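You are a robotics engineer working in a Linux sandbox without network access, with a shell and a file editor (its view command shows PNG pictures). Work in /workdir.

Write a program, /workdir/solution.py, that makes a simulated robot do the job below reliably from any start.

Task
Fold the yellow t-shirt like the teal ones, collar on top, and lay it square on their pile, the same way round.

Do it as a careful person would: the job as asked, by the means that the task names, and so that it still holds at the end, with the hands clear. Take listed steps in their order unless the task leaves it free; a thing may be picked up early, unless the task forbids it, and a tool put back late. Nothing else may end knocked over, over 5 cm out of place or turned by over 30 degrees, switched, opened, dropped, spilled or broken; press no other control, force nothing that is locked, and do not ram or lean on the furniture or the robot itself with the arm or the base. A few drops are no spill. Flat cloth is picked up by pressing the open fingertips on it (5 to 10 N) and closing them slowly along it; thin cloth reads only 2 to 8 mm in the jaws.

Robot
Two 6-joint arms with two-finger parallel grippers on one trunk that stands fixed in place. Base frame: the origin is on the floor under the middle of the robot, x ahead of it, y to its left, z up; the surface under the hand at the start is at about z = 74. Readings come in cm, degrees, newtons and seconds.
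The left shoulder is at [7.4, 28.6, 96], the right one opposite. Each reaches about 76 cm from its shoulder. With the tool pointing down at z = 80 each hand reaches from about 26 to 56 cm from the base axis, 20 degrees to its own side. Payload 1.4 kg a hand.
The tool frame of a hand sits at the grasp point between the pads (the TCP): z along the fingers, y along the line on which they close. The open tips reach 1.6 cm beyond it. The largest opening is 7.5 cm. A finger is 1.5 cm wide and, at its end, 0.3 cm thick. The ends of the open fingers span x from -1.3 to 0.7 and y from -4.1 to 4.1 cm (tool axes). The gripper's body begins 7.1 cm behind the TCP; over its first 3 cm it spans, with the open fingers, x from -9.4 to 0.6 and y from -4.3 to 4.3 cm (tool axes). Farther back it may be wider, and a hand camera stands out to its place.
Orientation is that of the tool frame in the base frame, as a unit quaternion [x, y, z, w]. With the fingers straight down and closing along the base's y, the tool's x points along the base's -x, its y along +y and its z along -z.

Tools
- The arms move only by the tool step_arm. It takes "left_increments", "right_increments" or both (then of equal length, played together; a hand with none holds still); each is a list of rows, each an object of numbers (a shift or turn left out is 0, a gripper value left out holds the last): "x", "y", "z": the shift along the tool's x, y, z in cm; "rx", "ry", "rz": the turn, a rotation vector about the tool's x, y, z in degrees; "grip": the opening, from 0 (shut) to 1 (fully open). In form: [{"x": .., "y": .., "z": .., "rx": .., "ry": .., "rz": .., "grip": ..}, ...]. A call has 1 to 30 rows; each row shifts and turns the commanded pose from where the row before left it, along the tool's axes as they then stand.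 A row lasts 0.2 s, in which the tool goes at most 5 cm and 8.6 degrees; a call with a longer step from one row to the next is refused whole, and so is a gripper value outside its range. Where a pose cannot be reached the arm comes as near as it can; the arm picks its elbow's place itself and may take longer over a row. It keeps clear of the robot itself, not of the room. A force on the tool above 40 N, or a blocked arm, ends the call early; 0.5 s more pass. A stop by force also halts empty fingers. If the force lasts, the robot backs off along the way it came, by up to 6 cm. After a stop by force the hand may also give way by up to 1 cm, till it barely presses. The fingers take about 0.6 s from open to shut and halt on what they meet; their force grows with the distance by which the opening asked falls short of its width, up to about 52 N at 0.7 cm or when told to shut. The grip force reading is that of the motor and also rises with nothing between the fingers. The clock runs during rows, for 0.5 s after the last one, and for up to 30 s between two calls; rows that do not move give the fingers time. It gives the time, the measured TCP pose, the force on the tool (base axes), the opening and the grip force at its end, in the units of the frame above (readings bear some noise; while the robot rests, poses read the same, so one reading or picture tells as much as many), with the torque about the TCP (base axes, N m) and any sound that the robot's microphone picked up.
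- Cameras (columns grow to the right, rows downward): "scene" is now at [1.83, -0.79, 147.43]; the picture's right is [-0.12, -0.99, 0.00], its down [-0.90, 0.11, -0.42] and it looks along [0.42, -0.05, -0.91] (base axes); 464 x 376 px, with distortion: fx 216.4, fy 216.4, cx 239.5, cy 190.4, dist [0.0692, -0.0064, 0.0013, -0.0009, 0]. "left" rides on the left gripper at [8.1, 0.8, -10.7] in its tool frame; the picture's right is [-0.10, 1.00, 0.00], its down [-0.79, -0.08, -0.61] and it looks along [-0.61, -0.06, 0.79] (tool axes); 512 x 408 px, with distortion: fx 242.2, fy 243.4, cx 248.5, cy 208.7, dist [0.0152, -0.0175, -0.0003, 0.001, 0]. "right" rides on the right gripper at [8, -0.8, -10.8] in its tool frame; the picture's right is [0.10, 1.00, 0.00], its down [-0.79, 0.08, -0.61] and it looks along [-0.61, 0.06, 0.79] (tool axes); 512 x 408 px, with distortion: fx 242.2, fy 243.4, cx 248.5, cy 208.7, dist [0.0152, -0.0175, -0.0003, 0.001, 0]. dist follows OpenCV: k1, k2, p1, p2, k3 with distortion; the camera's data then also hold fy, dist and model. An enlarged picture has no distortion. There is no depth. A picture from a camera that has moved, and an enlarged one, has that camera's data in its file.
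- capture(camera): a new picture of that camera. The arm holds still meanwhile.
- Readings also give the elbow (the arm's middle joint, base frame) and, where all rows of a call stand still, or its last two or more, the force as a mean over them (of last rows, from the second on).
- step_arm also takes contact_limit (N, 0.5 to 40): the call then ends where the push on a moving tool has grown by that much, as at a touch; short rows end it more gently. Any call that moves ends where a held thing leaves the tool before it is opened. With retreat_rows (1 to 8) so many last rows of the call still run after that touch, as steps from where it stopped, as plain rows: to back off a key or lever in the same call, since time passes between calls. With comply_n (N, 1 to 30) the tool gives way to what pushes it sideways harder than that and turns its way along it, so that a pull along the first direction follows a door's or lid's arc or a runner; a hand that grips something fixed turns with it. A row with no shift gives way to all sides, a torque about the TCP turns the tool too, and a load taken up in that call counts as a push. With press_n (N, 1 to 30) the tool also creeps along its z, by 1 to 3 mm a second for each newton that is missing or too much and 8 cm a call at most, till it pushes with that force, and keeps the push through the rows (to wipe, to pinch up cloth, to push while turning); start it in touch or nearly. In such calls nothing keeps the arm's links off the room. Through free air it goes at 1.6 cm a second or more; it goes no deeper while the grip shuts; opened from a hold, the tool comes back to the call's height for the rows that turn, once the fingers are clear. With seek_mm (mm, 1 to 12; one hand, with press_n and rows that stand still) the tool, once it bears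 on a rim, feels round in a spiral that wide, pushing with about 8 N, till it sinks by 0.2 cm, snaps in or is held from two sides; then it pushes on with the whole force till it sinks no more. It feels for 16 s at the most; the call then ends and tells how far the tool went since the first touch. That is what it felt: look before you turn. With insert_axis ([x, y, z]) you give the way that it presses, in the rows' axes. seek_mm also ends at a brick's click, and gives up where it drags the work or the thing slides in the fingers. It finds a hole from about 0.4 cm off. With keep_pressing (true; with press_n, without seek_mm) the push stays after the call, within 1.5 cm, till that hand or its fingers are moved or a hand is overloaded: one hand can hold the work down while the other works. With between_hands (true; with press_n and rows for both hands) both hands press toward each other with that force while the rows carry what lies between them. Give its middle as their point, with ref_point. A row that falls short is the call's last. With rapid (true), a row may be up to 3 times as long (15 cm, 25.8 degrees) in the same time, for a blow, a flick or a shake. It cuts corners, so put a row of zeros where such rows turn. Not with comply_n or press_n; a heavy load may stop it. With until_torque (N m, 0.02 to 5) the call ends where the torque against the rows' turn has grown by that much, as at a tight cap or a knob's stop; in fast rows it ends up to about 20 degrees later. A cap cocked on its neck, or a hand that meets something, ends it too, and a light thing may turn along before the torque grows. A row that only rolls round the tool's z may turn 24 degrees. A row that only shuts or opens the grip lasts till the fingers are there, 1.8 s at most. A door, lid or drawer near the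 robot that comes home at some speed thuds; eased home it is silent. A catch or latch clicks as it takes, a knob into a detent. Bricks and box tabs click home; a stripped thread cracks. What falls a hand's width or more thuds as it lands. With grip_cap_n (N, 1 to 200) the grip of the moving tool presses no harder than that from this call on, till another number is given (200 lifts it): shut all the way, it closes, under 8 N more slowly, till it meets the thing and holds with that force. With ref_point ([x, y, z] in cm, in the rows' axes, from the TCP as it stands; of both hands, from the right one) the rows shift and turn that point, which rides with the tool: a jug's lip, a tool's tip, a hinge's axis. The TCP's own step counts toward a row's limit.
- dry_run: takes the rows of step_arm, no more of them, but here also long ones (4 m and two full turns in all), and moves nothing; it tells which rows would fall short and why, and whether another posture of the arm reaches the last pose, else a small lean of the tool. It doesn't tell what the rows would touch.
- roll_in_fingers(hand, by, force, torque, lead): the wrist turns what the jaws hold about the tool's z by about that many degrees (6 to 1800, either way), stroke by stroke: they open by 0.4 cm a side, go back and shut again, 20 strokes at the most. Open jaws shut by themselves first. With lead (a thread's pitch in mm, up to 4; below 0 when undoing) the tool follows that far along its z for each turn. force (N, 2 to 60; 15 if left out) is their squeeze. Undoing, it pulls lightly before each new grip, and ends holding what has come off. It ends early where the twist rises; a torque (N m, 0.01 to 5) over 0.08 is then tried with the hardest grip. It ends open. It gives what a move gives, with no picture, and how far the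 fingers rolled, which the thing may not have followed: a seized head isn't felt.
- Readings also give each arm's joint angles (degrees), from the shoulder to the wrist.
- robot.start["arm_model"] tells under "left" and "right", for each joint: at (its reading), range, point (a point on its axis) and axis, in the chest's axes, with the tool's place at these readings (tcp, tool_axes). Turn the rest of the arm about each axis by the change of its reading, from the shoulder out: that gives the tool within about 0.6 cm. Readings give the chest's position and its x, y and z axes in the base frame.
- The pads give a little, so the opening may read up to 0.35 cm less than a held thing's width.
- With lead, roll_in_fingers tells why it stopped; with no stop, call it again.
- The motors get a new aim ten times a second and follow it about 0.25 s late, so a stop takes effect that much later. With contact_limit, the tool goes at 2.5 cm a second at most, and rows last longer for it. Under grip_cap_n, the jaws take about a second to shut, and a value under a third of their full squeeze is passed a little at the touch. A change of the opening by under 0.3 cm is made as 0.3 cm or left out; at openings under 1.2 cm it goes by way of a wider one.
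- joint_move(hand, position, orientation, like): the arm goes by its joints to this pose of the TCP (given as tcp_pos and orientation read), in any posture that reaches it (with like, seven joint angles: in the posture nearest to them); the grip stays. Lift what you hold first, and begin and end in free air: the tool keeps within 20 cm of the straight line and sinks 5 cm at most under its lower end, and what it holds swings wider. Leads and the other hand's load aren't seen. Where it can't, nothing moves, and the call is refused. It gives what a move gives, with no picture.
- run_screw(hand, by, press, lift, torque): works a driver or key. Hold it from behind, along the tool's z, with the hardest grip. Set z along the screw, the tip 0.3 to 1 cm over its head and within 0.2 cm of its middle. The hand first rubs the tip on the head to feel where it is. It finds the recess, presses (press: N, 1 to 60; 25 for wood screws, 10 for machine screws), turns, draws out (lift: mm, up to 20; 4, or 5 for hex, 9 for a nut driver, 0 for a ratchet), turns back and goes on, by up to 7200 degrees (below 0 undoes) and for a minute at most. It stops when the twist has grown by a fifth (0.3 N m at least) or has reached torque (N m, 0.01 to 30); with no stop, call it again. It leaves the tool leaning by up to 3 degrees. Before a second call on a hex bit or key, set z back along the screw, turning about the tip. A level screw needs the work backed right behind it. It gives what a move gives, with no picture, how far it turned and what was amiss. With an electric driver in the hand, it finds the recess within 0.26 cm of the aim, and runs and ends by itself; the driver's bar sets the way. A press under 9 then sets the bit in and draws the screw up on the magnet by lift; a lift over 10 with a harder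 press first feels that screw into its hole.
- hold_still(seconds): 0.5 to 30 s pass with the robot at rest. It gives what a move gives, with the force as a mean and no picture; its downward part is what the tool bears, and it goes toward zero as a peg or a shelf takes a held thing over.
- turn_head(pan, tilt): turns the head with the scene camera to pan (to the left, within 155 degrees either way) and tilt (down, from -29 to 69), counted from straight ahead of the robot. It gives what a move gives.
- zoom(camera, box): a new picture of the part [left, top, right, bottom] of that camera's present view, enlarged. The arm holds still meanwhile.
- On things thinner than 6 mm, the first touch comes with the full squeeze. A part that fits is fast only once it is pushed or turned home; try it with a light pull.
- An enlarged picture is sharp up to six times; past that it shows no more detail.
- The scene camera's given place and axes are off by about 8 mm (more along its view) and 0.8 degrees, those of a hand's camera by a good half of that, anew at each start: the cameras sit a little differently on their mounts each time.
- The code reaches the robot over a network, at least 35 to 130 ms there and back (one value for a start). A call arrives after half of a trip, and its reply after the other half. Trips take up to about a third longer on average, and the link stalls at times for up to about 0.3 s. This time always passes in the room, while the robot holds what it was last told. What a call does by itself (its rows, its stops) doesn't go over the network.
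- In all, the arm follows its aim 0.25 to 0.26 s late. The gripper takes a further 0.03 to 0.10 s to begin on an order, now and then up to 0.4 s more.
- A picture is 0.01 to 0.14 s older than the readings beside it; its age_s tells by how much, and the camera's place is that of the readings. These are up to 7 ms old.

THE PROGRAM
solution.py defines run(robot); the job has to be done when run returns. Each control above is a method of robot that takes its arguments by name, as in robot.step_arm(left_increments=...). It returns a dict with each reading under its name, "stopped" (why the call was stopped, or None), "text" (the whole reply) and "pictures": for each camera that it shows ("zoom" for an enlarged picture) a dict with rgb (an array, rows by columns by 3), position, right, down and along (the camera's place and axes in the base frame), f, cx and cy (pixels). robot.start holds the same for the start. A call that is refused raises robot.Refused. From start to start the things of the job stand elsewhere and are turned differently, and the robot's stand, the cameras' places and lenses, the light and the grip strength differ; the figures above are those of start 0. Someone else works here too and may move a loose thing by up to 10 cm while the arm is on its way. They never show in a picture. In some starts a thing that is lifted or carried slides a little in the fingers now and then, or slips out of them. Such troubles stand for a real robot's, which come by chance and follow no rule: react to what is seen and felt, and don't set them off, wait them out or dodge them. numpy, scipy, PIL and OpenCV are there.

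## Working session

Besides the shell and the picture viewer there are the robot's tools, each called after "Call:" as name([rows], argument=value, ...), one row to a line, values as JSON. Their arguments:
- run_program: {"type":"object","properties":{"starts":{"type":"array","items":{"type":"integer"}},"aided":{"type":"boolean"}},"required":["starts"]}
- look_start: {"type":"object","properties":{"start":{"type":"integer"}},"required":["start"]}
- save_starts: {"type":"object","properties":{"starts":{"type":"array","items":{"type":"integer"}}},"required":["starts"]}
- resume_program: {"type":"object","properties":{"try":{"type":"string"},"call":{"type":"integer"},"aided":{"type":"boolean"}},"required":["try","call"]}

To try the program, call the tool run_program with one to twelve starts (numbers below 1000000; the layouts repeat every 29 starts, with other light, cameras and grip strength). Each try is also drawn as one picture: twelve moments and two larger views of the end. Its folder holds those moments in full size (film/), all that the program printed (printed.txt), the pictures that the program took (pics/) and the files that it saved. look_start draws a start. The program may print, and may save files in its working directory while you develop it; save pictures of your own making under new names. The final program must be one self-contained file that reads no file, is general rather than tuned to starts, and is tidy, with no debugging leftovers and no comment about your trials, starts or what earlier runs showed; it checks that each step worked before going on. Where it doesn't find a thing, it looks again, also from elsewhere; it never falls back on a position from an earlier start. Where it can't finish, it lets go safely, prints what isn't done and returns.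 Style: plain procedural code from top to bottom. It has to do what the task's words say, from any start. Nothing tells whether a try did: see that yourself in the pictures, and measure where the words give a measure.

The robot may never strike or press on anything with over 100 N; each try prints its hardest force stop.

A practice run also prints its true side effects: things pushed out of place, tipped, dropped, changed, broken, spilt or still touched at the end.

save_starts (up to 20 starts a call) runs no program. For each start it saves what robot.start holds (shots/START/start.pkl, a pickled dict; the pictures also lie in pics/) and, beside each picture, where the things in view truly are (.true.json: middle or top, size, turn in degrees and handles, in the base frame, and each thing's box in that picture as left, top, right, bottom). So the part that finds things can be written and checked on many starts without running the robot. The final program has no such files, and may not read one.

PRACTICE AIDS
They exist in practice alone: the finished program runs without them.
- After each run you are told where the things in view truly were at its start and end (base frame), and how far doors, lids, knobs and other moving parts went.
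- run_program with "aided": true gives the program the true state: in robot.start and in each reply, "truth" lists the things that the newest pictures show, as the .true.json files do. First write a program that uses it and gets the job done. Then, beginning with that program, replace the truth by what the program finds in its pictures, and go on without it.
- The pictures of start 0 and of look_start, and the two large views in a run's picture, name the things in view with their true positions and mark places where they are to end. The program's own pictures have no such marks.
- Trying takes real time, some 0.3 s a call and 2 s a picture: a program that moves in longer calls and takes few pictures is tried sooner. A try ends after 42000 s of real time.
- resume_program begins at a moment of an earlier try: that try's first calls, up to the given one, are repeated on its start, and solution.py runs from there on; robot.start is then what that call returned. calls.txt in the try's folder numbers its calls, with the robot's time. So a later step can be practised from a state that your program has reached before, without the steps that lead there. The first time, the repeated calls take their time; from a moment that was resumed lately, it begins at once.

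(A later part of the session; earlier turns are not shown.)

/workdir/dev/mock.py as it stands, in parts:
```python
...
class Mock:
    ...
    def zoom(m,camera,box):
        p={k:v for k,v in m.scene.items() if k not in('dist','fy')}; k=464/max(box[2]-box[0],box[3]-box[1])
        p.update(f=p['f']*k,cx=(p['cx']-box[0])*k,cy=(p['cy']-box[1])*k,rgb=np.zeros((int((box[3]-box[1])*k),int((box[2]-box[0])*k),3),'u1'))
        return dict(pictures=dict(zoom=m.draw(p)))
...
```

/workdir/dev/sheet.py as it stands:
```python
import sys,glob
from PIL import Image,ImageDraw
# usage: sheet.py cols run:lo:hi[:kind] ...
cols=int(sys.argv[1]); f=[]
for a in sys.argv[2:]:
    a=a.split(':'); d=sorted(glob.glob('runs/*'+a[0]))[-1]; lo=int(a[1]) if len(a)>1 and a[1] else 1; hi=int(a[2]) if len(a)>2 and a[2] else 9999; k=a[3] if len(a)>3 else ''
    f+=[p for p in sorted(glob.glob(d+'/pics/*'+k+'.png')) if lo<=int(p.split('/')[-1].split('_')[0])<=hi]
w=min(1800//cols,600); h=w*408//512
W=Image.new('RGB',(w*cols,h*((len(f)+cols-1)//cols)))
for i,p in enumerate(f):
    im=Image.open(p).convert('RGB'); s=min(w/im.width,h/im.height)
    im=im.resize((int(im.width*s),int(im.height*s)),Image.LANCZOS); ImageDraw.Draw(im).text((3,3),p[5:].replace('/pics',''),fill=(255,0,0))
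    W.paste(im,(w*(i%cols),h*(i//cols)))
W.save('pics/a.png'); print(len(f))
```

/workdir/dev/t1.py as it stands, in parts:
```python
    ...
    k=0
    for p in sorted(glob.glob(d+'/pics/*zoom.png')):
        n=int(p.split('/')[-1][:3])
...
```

View /workdir/pics/a.png

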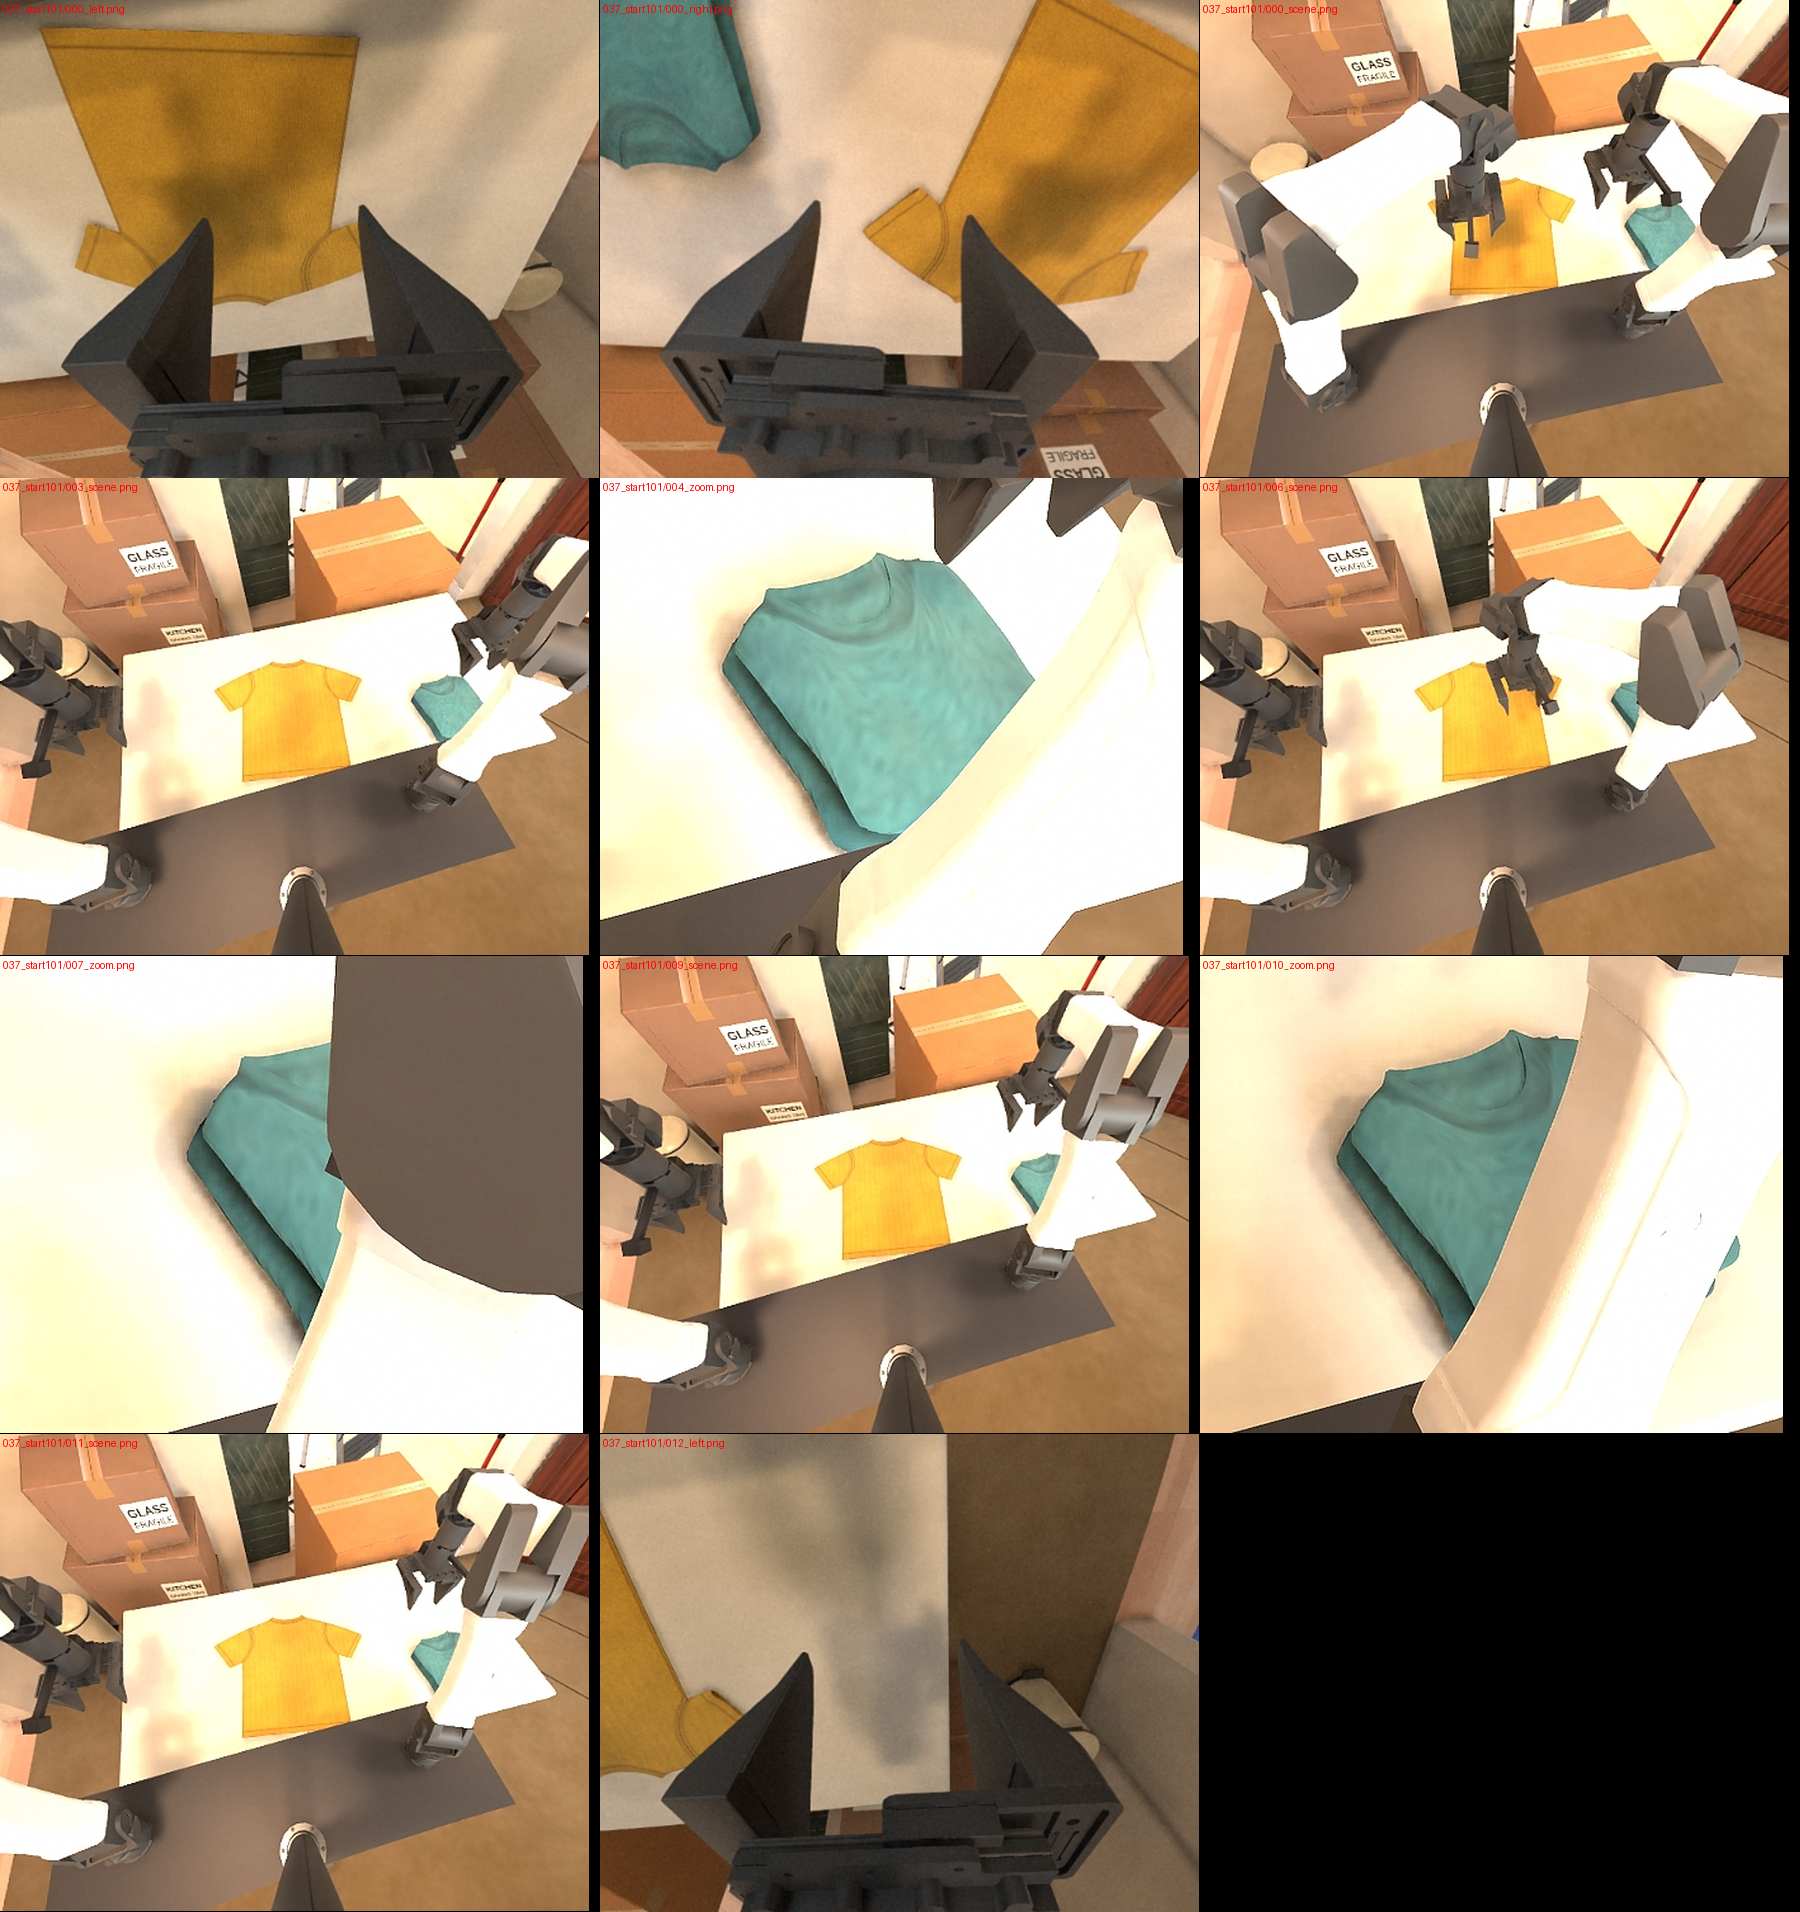

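```bash
cd /workdir; cat > dev/end.py <<'E'
# end views: hand camera, head camera, side view
import cv2,numpy as np,glob,sys
rows=[]
for a in sys.argv[1:]:
    d=sorted(glob.glob('runs/*'+a))[-1]
    fs=sorted(glob.glob(d+'/pics/*zoom.png'))[-2:]
    ims=[]
    for f in fs:
        im=cv2.imread(f); s=min(480/im.shape[1],400/im.shape[0]); im=cv2.resize(im,None,fx=s,fy=s,interpolation=cv2.INTER_AREA)
        c=np.zeros((400,480,3),'u1'); c[:im.shape[0],:im.shape[1]]=im[:400,:480]; cv2.putText(c,d[5:],(2,14),0,.5,(0,0,255)); ims.append(c)
    rows.append(np.hstack(ims))
while len(rows)%2: rows.append(rows[0]*0)
cv2.imwrite('pics/a.png',np.vstack([np.hstack(rows[i:i+2]) for i in range(0,len(rows),2)]))
E
python3 dev/end.py 037_start109 037_start116 037_start127 037_start151 037_start132
```

```text
(no output)
```

View /workdir/pics/a.png

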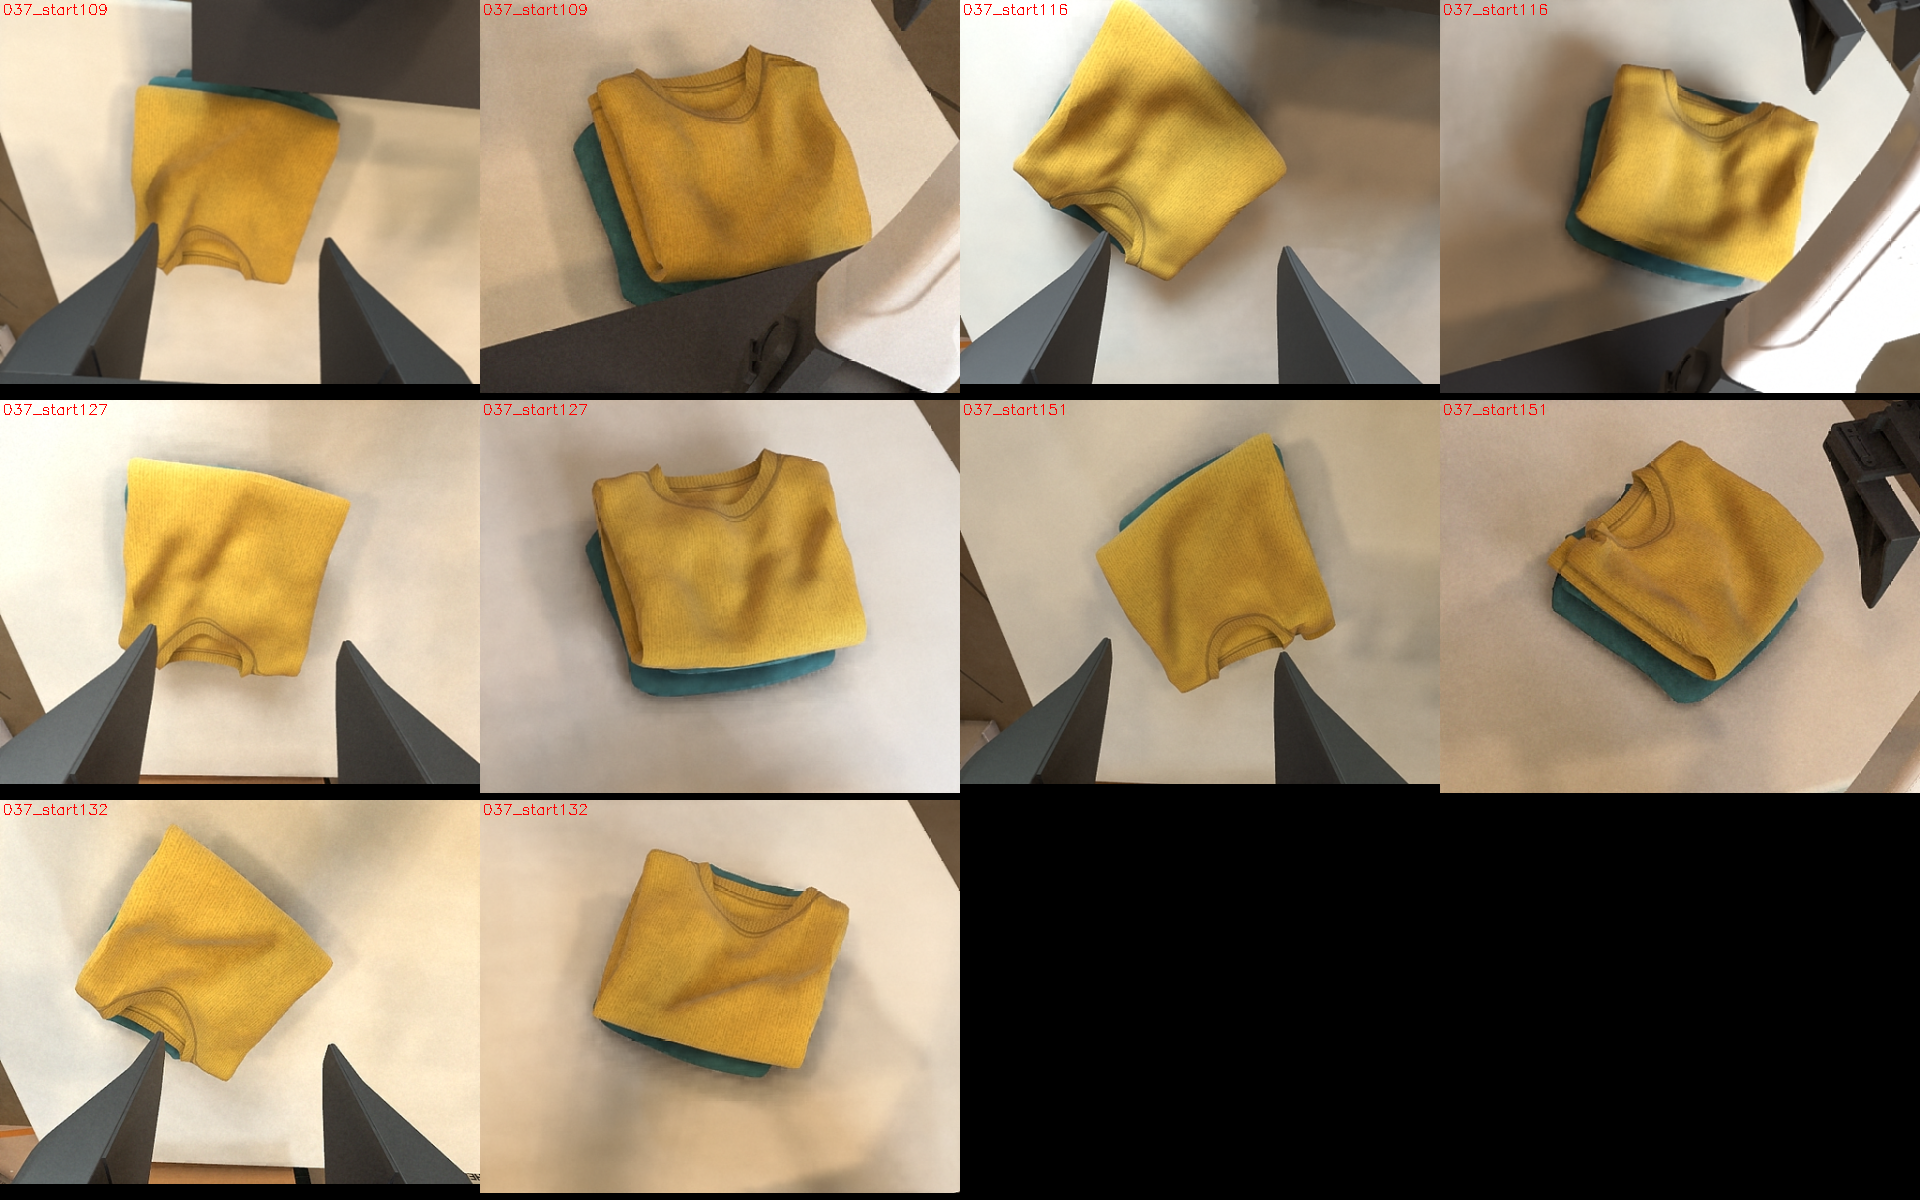

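```bash
cd /workdir; cat dev/f.py | head -40; python3 dev/f.py 037_start116 037_start151 037_start132
```

```text
# the zooms that follow a scene picture (the looks), as top views: f.py run [first last]
exec(open('/workdir/dev/h.py').read())
ims=[]
for a in sys.argv[1:]:
    a=a.split(':'); d=sorted(glob.glob('runs/*'+a[0]))[-1]; l=[]; last=None
    for p in sorted(glob.glob(d+'/pics/*zoom.png')):
        n=int(p.split('/')[-1][:3])
        if not os.path.exists(d+'/pics/%03d_scene.png'%(n-1)): continue
        pic=load(p); h,w=pic['rgb'].shape[:2]
        if not colours(pic)['yellow'][h//2,w//2] or (last and n-last<3): continue
        last=n; c=cells(footprint(pic,'yellow',[.6])); lo,hi=c.min(0),c.max(0); m=(lo+hi)/2; r=max(hi-lo)/2+2
        im=cv2.resize(top(pic,m[0]-r,m[0]+r,m[1]-r,m[1]+r,74.6,s=300/r,grid=0),(300,300),interpolation=cv2.INTER_AREA); cv2.putText(im,d[5:]+' %d'%n,(2,12),0,.4,(255,0,0)); l.append(im)
    ims+=[l[i] for i in map(int,a[1].split(',')) if -len(l)<=i<len(l)] if len(a)>1 else l
while len(ims)%6: ims.append(ims[0]*0)
cv2.imwrite('pics/a.png',np.vstack([np.hstack(ims[i:i+6]) for i in range(0,len(ims),6)])[...,::-1])
```

View /workdir/pics/a.png

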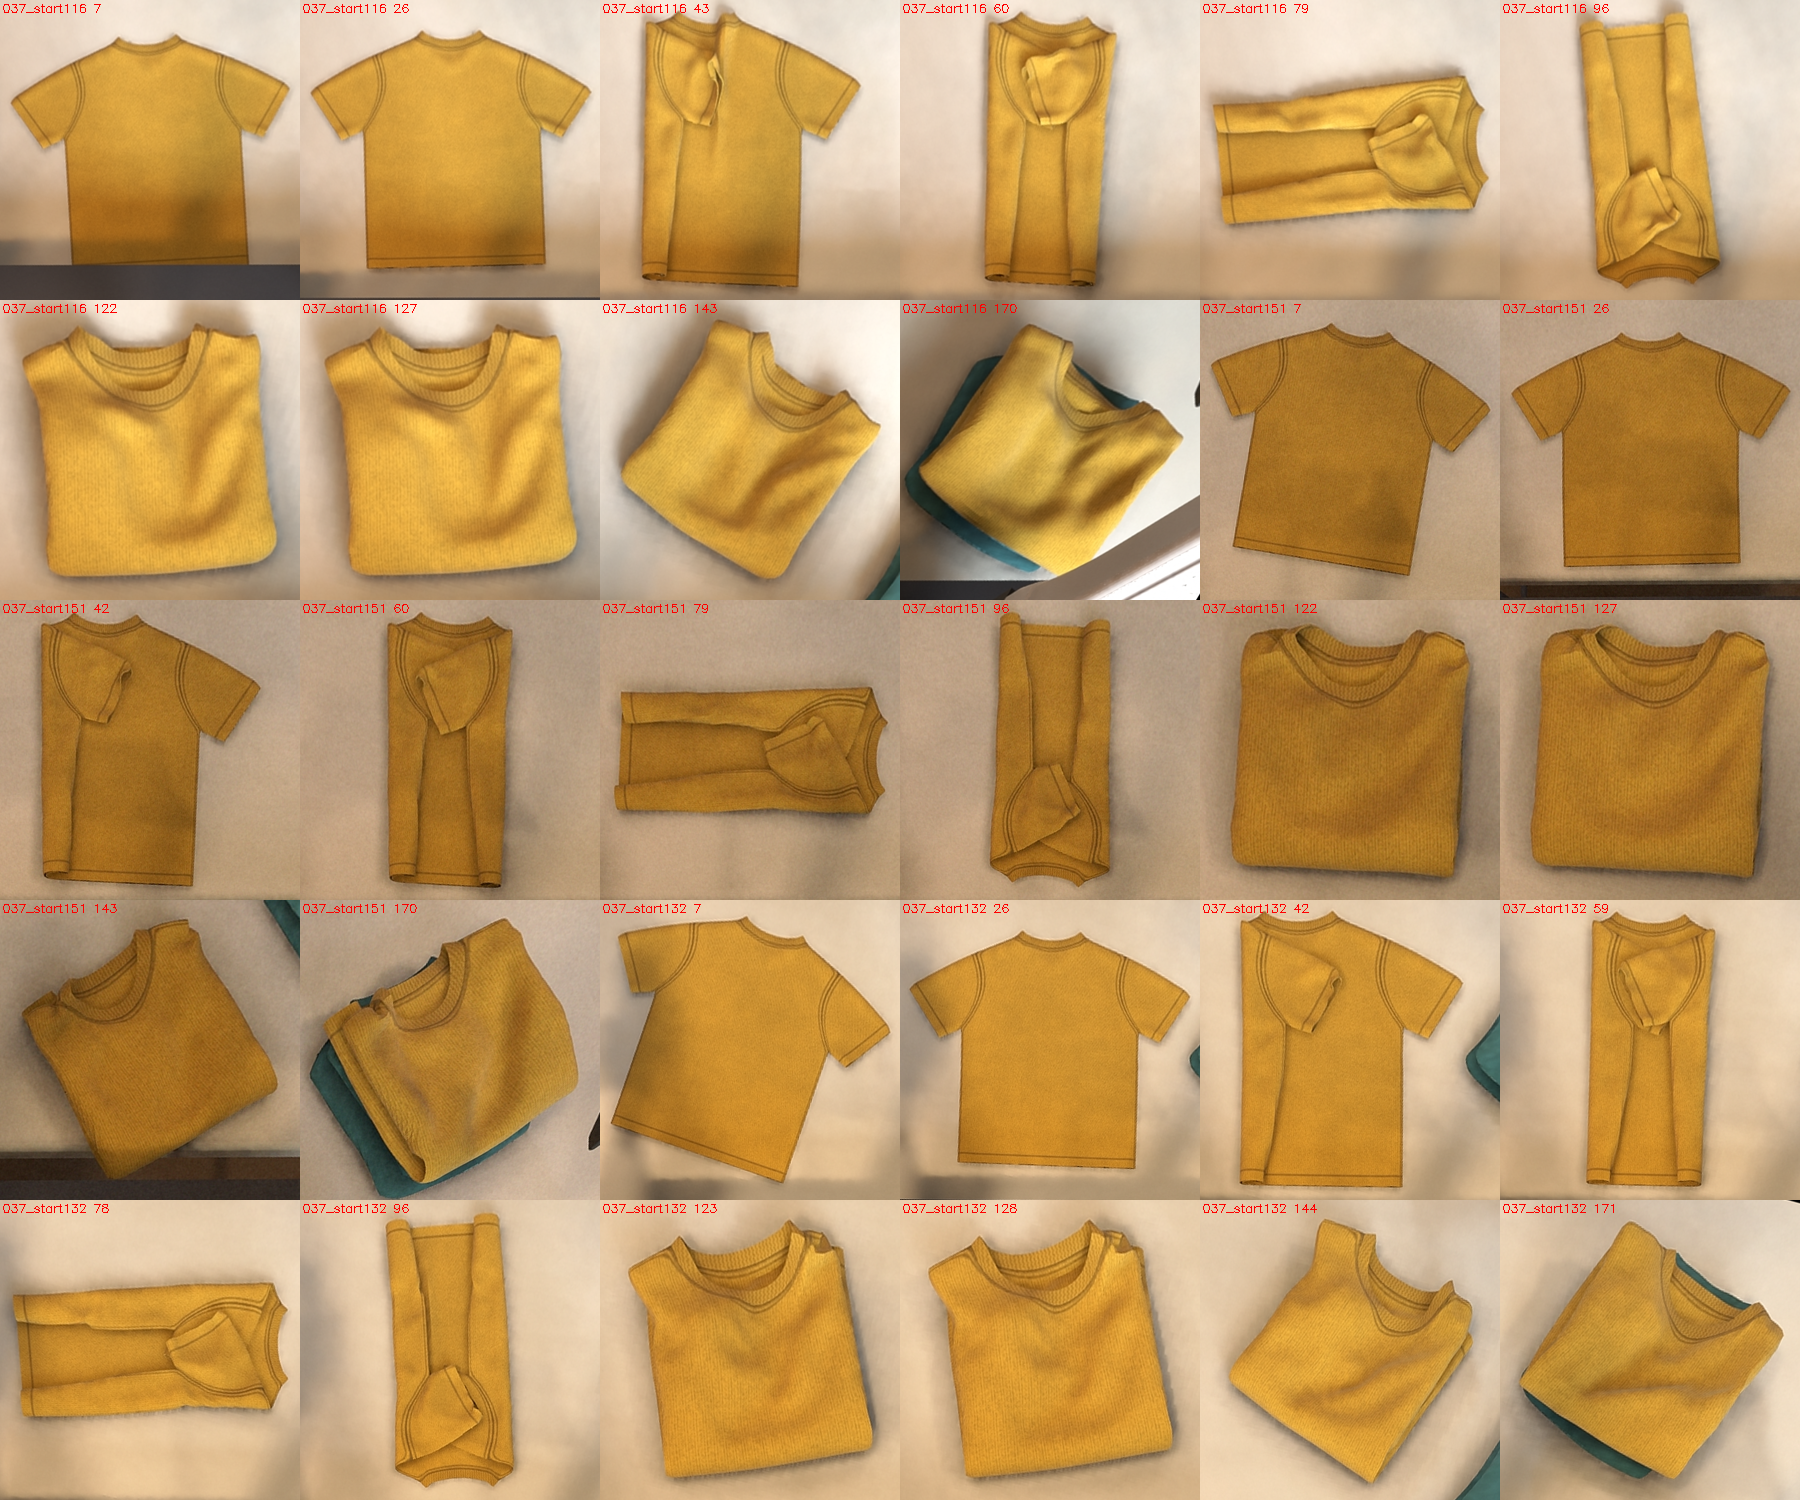

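```bash
cd /workdir; python3 dev/sheet.py 4 037_start151:112:170:zoom; awk '/   half/{n++} n>=1' runs/037_start151/log.txt | cut -c1-135 | grep -v "park\|== step" | head -42
```

```text
15
   half [26.4  0.6 74. ] -1.5 length 39.2 width 17.3
 1008  86.7 press_on l [28.76  5.97 78.67] err [ 0.06 -0.02 -0.03] 0.5deg F [-0.4, 0.0, 1.1] gap 4.41 0.1 
 1008  86.7 press_on r [27.65 -5.47 78.83] err [-0.02  0.05  0.13] 0.2deg F [0.5, 0.2, 0.7] gap 4.38 0.1 
   locate left [ 0.49  1.03 -0.11  3.6   0.35 -1.55] share 0.96 81 [-0.14 -0.08 -0.11]
   locate right [ 0.84 -0.95 -0.26 -5.7   3.09 -3.12] share 0.98 46 [0.26 0.16 0.19]
 1027  88.6 press_on l [28.33  6.64 75.07] err [0.11 0.   0.12] 0.2deg F [-2.2, 2.1, 11.9] gap 4.41 0.3 
 1027  88.6 press_on r [27.17 -5.61 75.21] err [ 0.05 -0.02  0.26] 0.2deg F [-2.7, -4.2, 15.7] gap 4.38 0.2 
 1062  89.8 press_on l [28.32  6.63 75.09] err [ 0.1  -0.01  0.14] 0.2deg F [-1.2, 1.7, 8.4] gap 4.41 0.1 
 1062  89.8 press_on r [27.19 -5.62 75.25] err [ 0.07 -0.03  0.29] 0.3deg F [0.9, -1.4, 8.0] gap 4.38 0.0 
 1108  91.7 pinch l [30.6   6.08 75.06] err [ 0.13 -0.27  0.54] 1.1deg F [-1.9, 0.3, 6.9] gap 0.33 39.7 
 1108  91.7 pinch r [29.5  -5.32 75.38] err [0.14 0.18 0.7 ] 1.2deg F [-1.7, 0.5, 2.2] gap 0.33 45.5 
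 1175  94.1 carry l [20.94  6.81 90.12] err [ 0.07 -0.32  0.62] 1.3deg F [0.4, -1.0, 0.0] gap 0.33 40.0 
 1175  94.1 carry r [20.15 -5.38 89.59] err [0.01 0.5  0.09] 1.5deg F [0.0, 1.8, 0.0] gap 0.33 45.3 
   hem 22.3 aside 0.9 [-8.05186785  8.87979135] [-9.02604977  9.08594429]
 1264  97.1 carry l [46.88  7.39 76.72] err [0.08 0.04 0.12] 0.5deg F [-4.3, -0.5, 1.3] gap 0.33 39.8 
 1264  97.1 carry r [45.97 -5.83 76.78] err [-0.11 -0.16  0.18] 0.4deg F [-3.8, 0.0, 1.0] gap 0.33 44.4 
 1322  99.6 stroke_off l [49.15  7.9  83.6 ] err [-0.16  0.61 -0.  ] 1.0deg F [3.8, -1.4, -0.6] gap 2.52 0.0 
 1322  99.6 stroke_off r [48.61 -6.27 83.55] err [ 0.03 -0.55 -0.05] 1.0deg F [3.8, 0.7, -0.3] gap 2.52 0.2 
   pile [ 44.8 -46.5  74. ] 30.1 seen 1.00 excess 0.9
   packet length 18.1 width 17.4
   packet [41.3  1.1 74. ] -2.4 seen 0.95 excess 0.1
 1359 109.8 press_on r [40.12  2.03 79.67] err [-0.01 -0.02  0.27] 0.4deg F [0.4, -0.1, 0.9] gap 7.5 0.0 
   locate right [ 1.21 -0.96 -1.19  0.38 -2.08 -4.22] share 1.00 211 [0.22 0.23 0.15]
 1382 111.6 press_on r [39.71  2.18 75.36] err [-0.05  0.12  0.16] 0.1deg F [0.9, -1.0, 2.7] gap 7.47 0.0 
 1415 112.8 press_on r [39.69  2.21 75.24] err [-0.07  0.15  0.04] 0.2deg F [0.8, -0.5, 5.9] gap 7.47 0.0 
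 1570 118.5 slide r [ 29.93 -23.91  74.93] err [-0.8   0.45 -0.13] 1.8deg F [2.4, 1.4, 3.5] gap 7.5 0.4 
 1593 119.6 slide r [ 30.39 -25.22  79.  ] err [-0.18  0.17 -0.02] 0.5deg F [1.3, 0.6, -1.9] gap 7.5 0.0 
   pile [ 44.8 -46.5  74. ] 30.1 seen 1.00 excess 0.8
   packet [ 31.5 -24.7  74. ] 30.0 seen 1.00 excess 0.5
 1612 125.5 press_on r [ 35.42 -29.26  78.75] err [0.14 0.16 0.05] 0.1deg F [-0.1, 0.3, 1.7] gap 4.59 0.0 
   locate right [ 0.64 -0.59 -0.93 -3.79  3.29 -4.35] share 0.88 154 [0.25 0.1  0.19]
 1637 127.2 press_on r [ 35.84 -29.75  74.98] err [-0.01  0.04  0.16] 0.1deg F [-1.9, 0.6, 11.0] gap 4.56 0.1 
 1667 128.4 press_on r [ 35.84 -29.75  74.98] err [-0.01  0.04  0.16] 0.1deg F [-0.9, -0.7, 9.9] gap 4.56 0.2 
 1714 130.3 pinch r [ 35.06 -27.81  75.11] err [ 0.25 -0.21  0.81] 0.8deg F [1.4, -2.9, 10.9] gap 0.69 44.0 
 1765 132.4 carry r [ 38.57 -35.8   82.91] err [-0.1  -0.6   0.41] 0.5deg F [-1.2, 1.5, -1.0] gap 0.66 43.3 
   trailing v 23.1 turn 4.7 near -11.1 far 7.6
 1812 134.2 carry r [ 42.53 -42.22  84.63] err [-0.15 -0.09  0.13] 0.4deg F [2.2, -1.3, -0.9] gap 0.66 43.7 
   trailing v 16.1 turn -1.5 near -9.8 far 8.5
 1854 135.6 carry r [ 46.15 -47.95  85.14] err [ 0.11 -0.03  0.14] 0.5deg F [-3.4, 2.5, -0.8] gap 0.66 43.8 
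   trailing v 12.5 turn 0.0 near -9.2 far 8.6
   twist -4.6 dragged 0.1 v -7.8
 1917 138.0 carry r [ 48.25 -51.98  80.3 ] err [-0.36  0.35 -0.  ] 1.2deg F [0.2, -0.5, 1.1] gap 0.66 43.2 
```

View /workdir/pics/a.png

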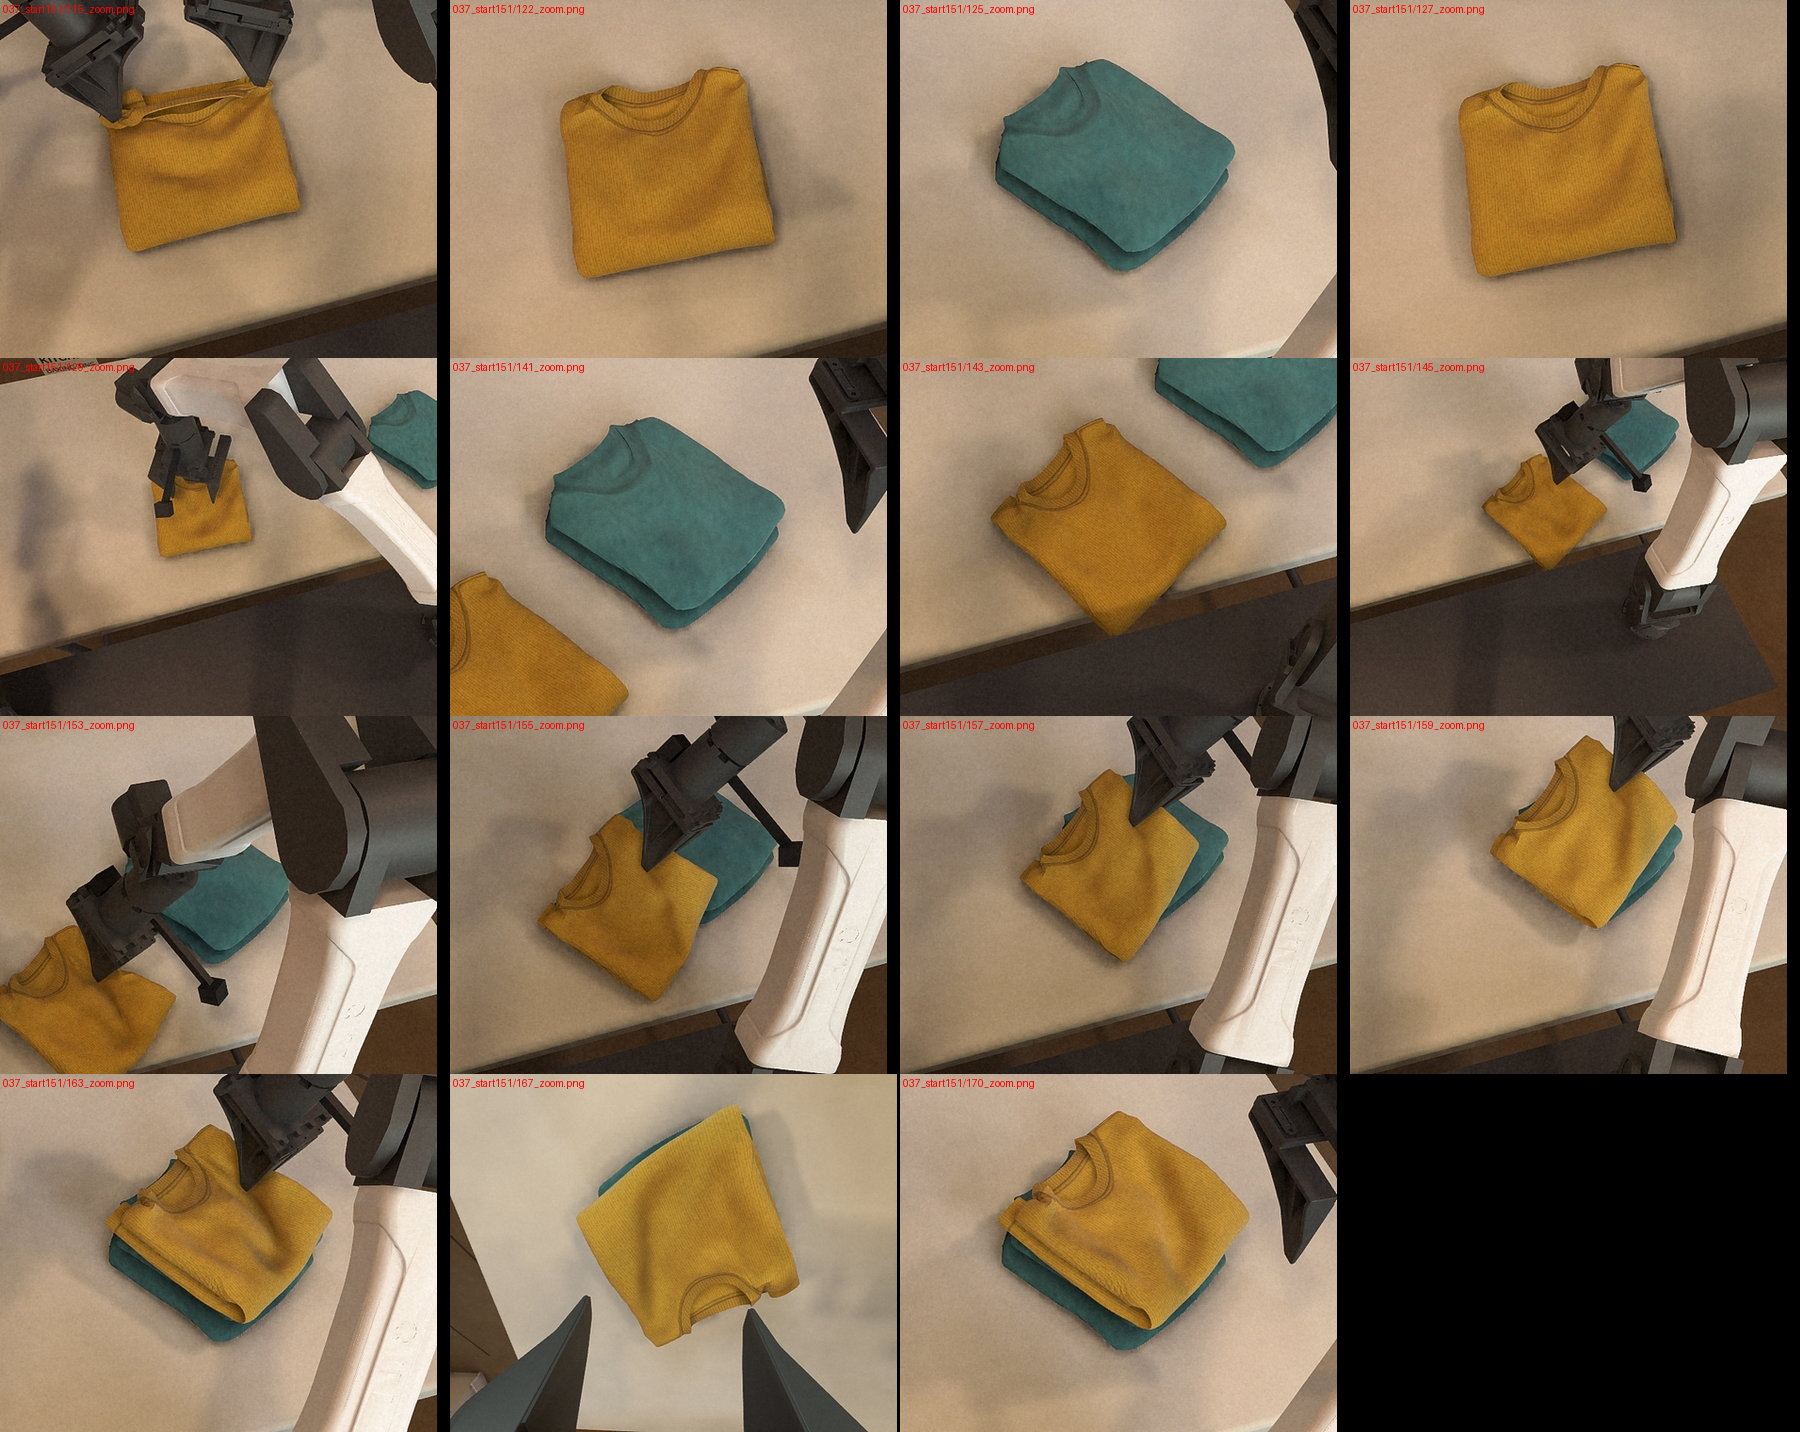

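```bash
cd /workdir; cat dev/h.py | head -40; ls runs/037_start127 runs/037_start127/film; cat runs/037_start127/printed.txt; head -c 600 runs/037_start127/calls.txt; ls runs/037_start127/pics | grep true | head
```

```text
import json,glob,os,sys
os.chdir('/workdir')
for f in ('a_base','dbg','b_move','c_see'): exec(open(f'src/{f}.py').read())
note=print
def keep(*a,**k): pass
def load(p):
    d={k:(np.array(v) if isinstance(v,list) else v) for k,v in json.load(open(p.replace('.png','.json'))).items()}
    d['rgb']=cv2.imread(p)[...,::-1].copy(); return d
def top(pic,x0,x1,y0,y1,z=74.3,s=10,grid=5):
    X,Y=np.meshgrid(x1-np.arange(int((x1-x0)*s))/s,y1-np.arange(int((y1-y0)*s))/s,indexing='ij')
    uv=project(pic,np.stack([X,Y,X*0+z],-1)).astype('f4')
    im=cv2.remap(pic['rgb'],uv[...,0],uv[...,1],cv2.INTER_CUBIC)
    if grid:
        for x in range(int(np.ceil(x0/grid))*grid,int(x1)+1,grid):
            r=min(int((x1-x)*s),im.shape[0]-1); im[r,::4]=(0,0,255); cv2.putText(im,str(x),(0,r),0,.35,(255,0,0))
        for y in range(int(np.ceil(y0/grid))*grid,int(y1)+1,grid):
            c=min(int((y1-y)*s),im.shape[1]-1); im[::4,c]=(0,0,255); cv2.putText(im,str(y),(c,10),0,.35,(255,0,0))
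    return im
def shot(s):
    st=pickle.load(open(f'shots/{s}/start.pkl','rb'))
    tj=json.load(open(f'shots/{s}/pics/000_scene.true.json')); tj=tj if isinstance(tj,list) else tj.get('things',tj)
    pile=[(np.array(t['centre']),t['yaw']+90) for t in tj if 'size' in t and t['centre'][2]>76]
    y=[t for t in tj if 'neck' in t][0]; o=np.mean(y['own_corners'][:2],0)
    return st,(o,heading_of(np.array(y['neck'])-o)),pile[0] if pile else None
runs/037_start127:
calls.txt
film
film.png
k01_loc.pkl
k02_loc.pkl
k03_loc.pkl
k04_loc.pkl
k05_loc.pkl
k06_loc.pkl
k07_loc.pkl
k08_loc.pkl
k09_loc.pkl
k10_loc.pkl
k11_loc.pkl
k12_loc.pkl
log.txt
pics
printed.txt
solution.py
state_001.6_0.z
state_006.7_1.z
state_018.9_1.z
state_034.5_1.z
state_034.5_2.z
state_055.0_2.z
state_055.0_3.z
state_069.7_3.z
state_084.8_3.z
state_103.5_3.z
state_103.5_4.z
state_117.6_4.z
state_138.8_4.z

runs/037_start127/film:
00_0s.png
01_7s.png
02_19s.png
03_35s.png
04_52s.png
05_61s.png
06_80s.png
07_95s.png
08_106s.png
09_121s.png
10_128s.png
11_141s.png
1 1.6 s turn_head
2 4.3 s step_arm
3 4.4 s capture
4 4.6 s zoom
5 6.7 s step_arm
6 6.7 s capture
7 6.9 s zoom
8 7.2 s capture
9 7.4 s zoom
10 10.2 s step_arm
11 10.3 s zoom
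12 10.4 s capture
13 10.5 s capture
14 11.9 s step_arm
15 13.1 s step_arm
16 13.1 s capture
17 13.2 s capture
18 16.0 s step_arm
19 16.0 s capture
20 16.0 s capture
21 17.0 s step_arm
22 18.9 s step_arm
23 19.0 s capture
24 19.1 s zoom
25 21.4 s step_arm
26 21.4 s zoom
27 21.5 s capture
28 22.9 s step_arm
29 24.6 s step_arm
30 24.6 s capture
31 26.0 s step_arm
32 26.0 s capture
33 29.4 s step_arm
34 31.8 s step_arm
35 34.5 
```

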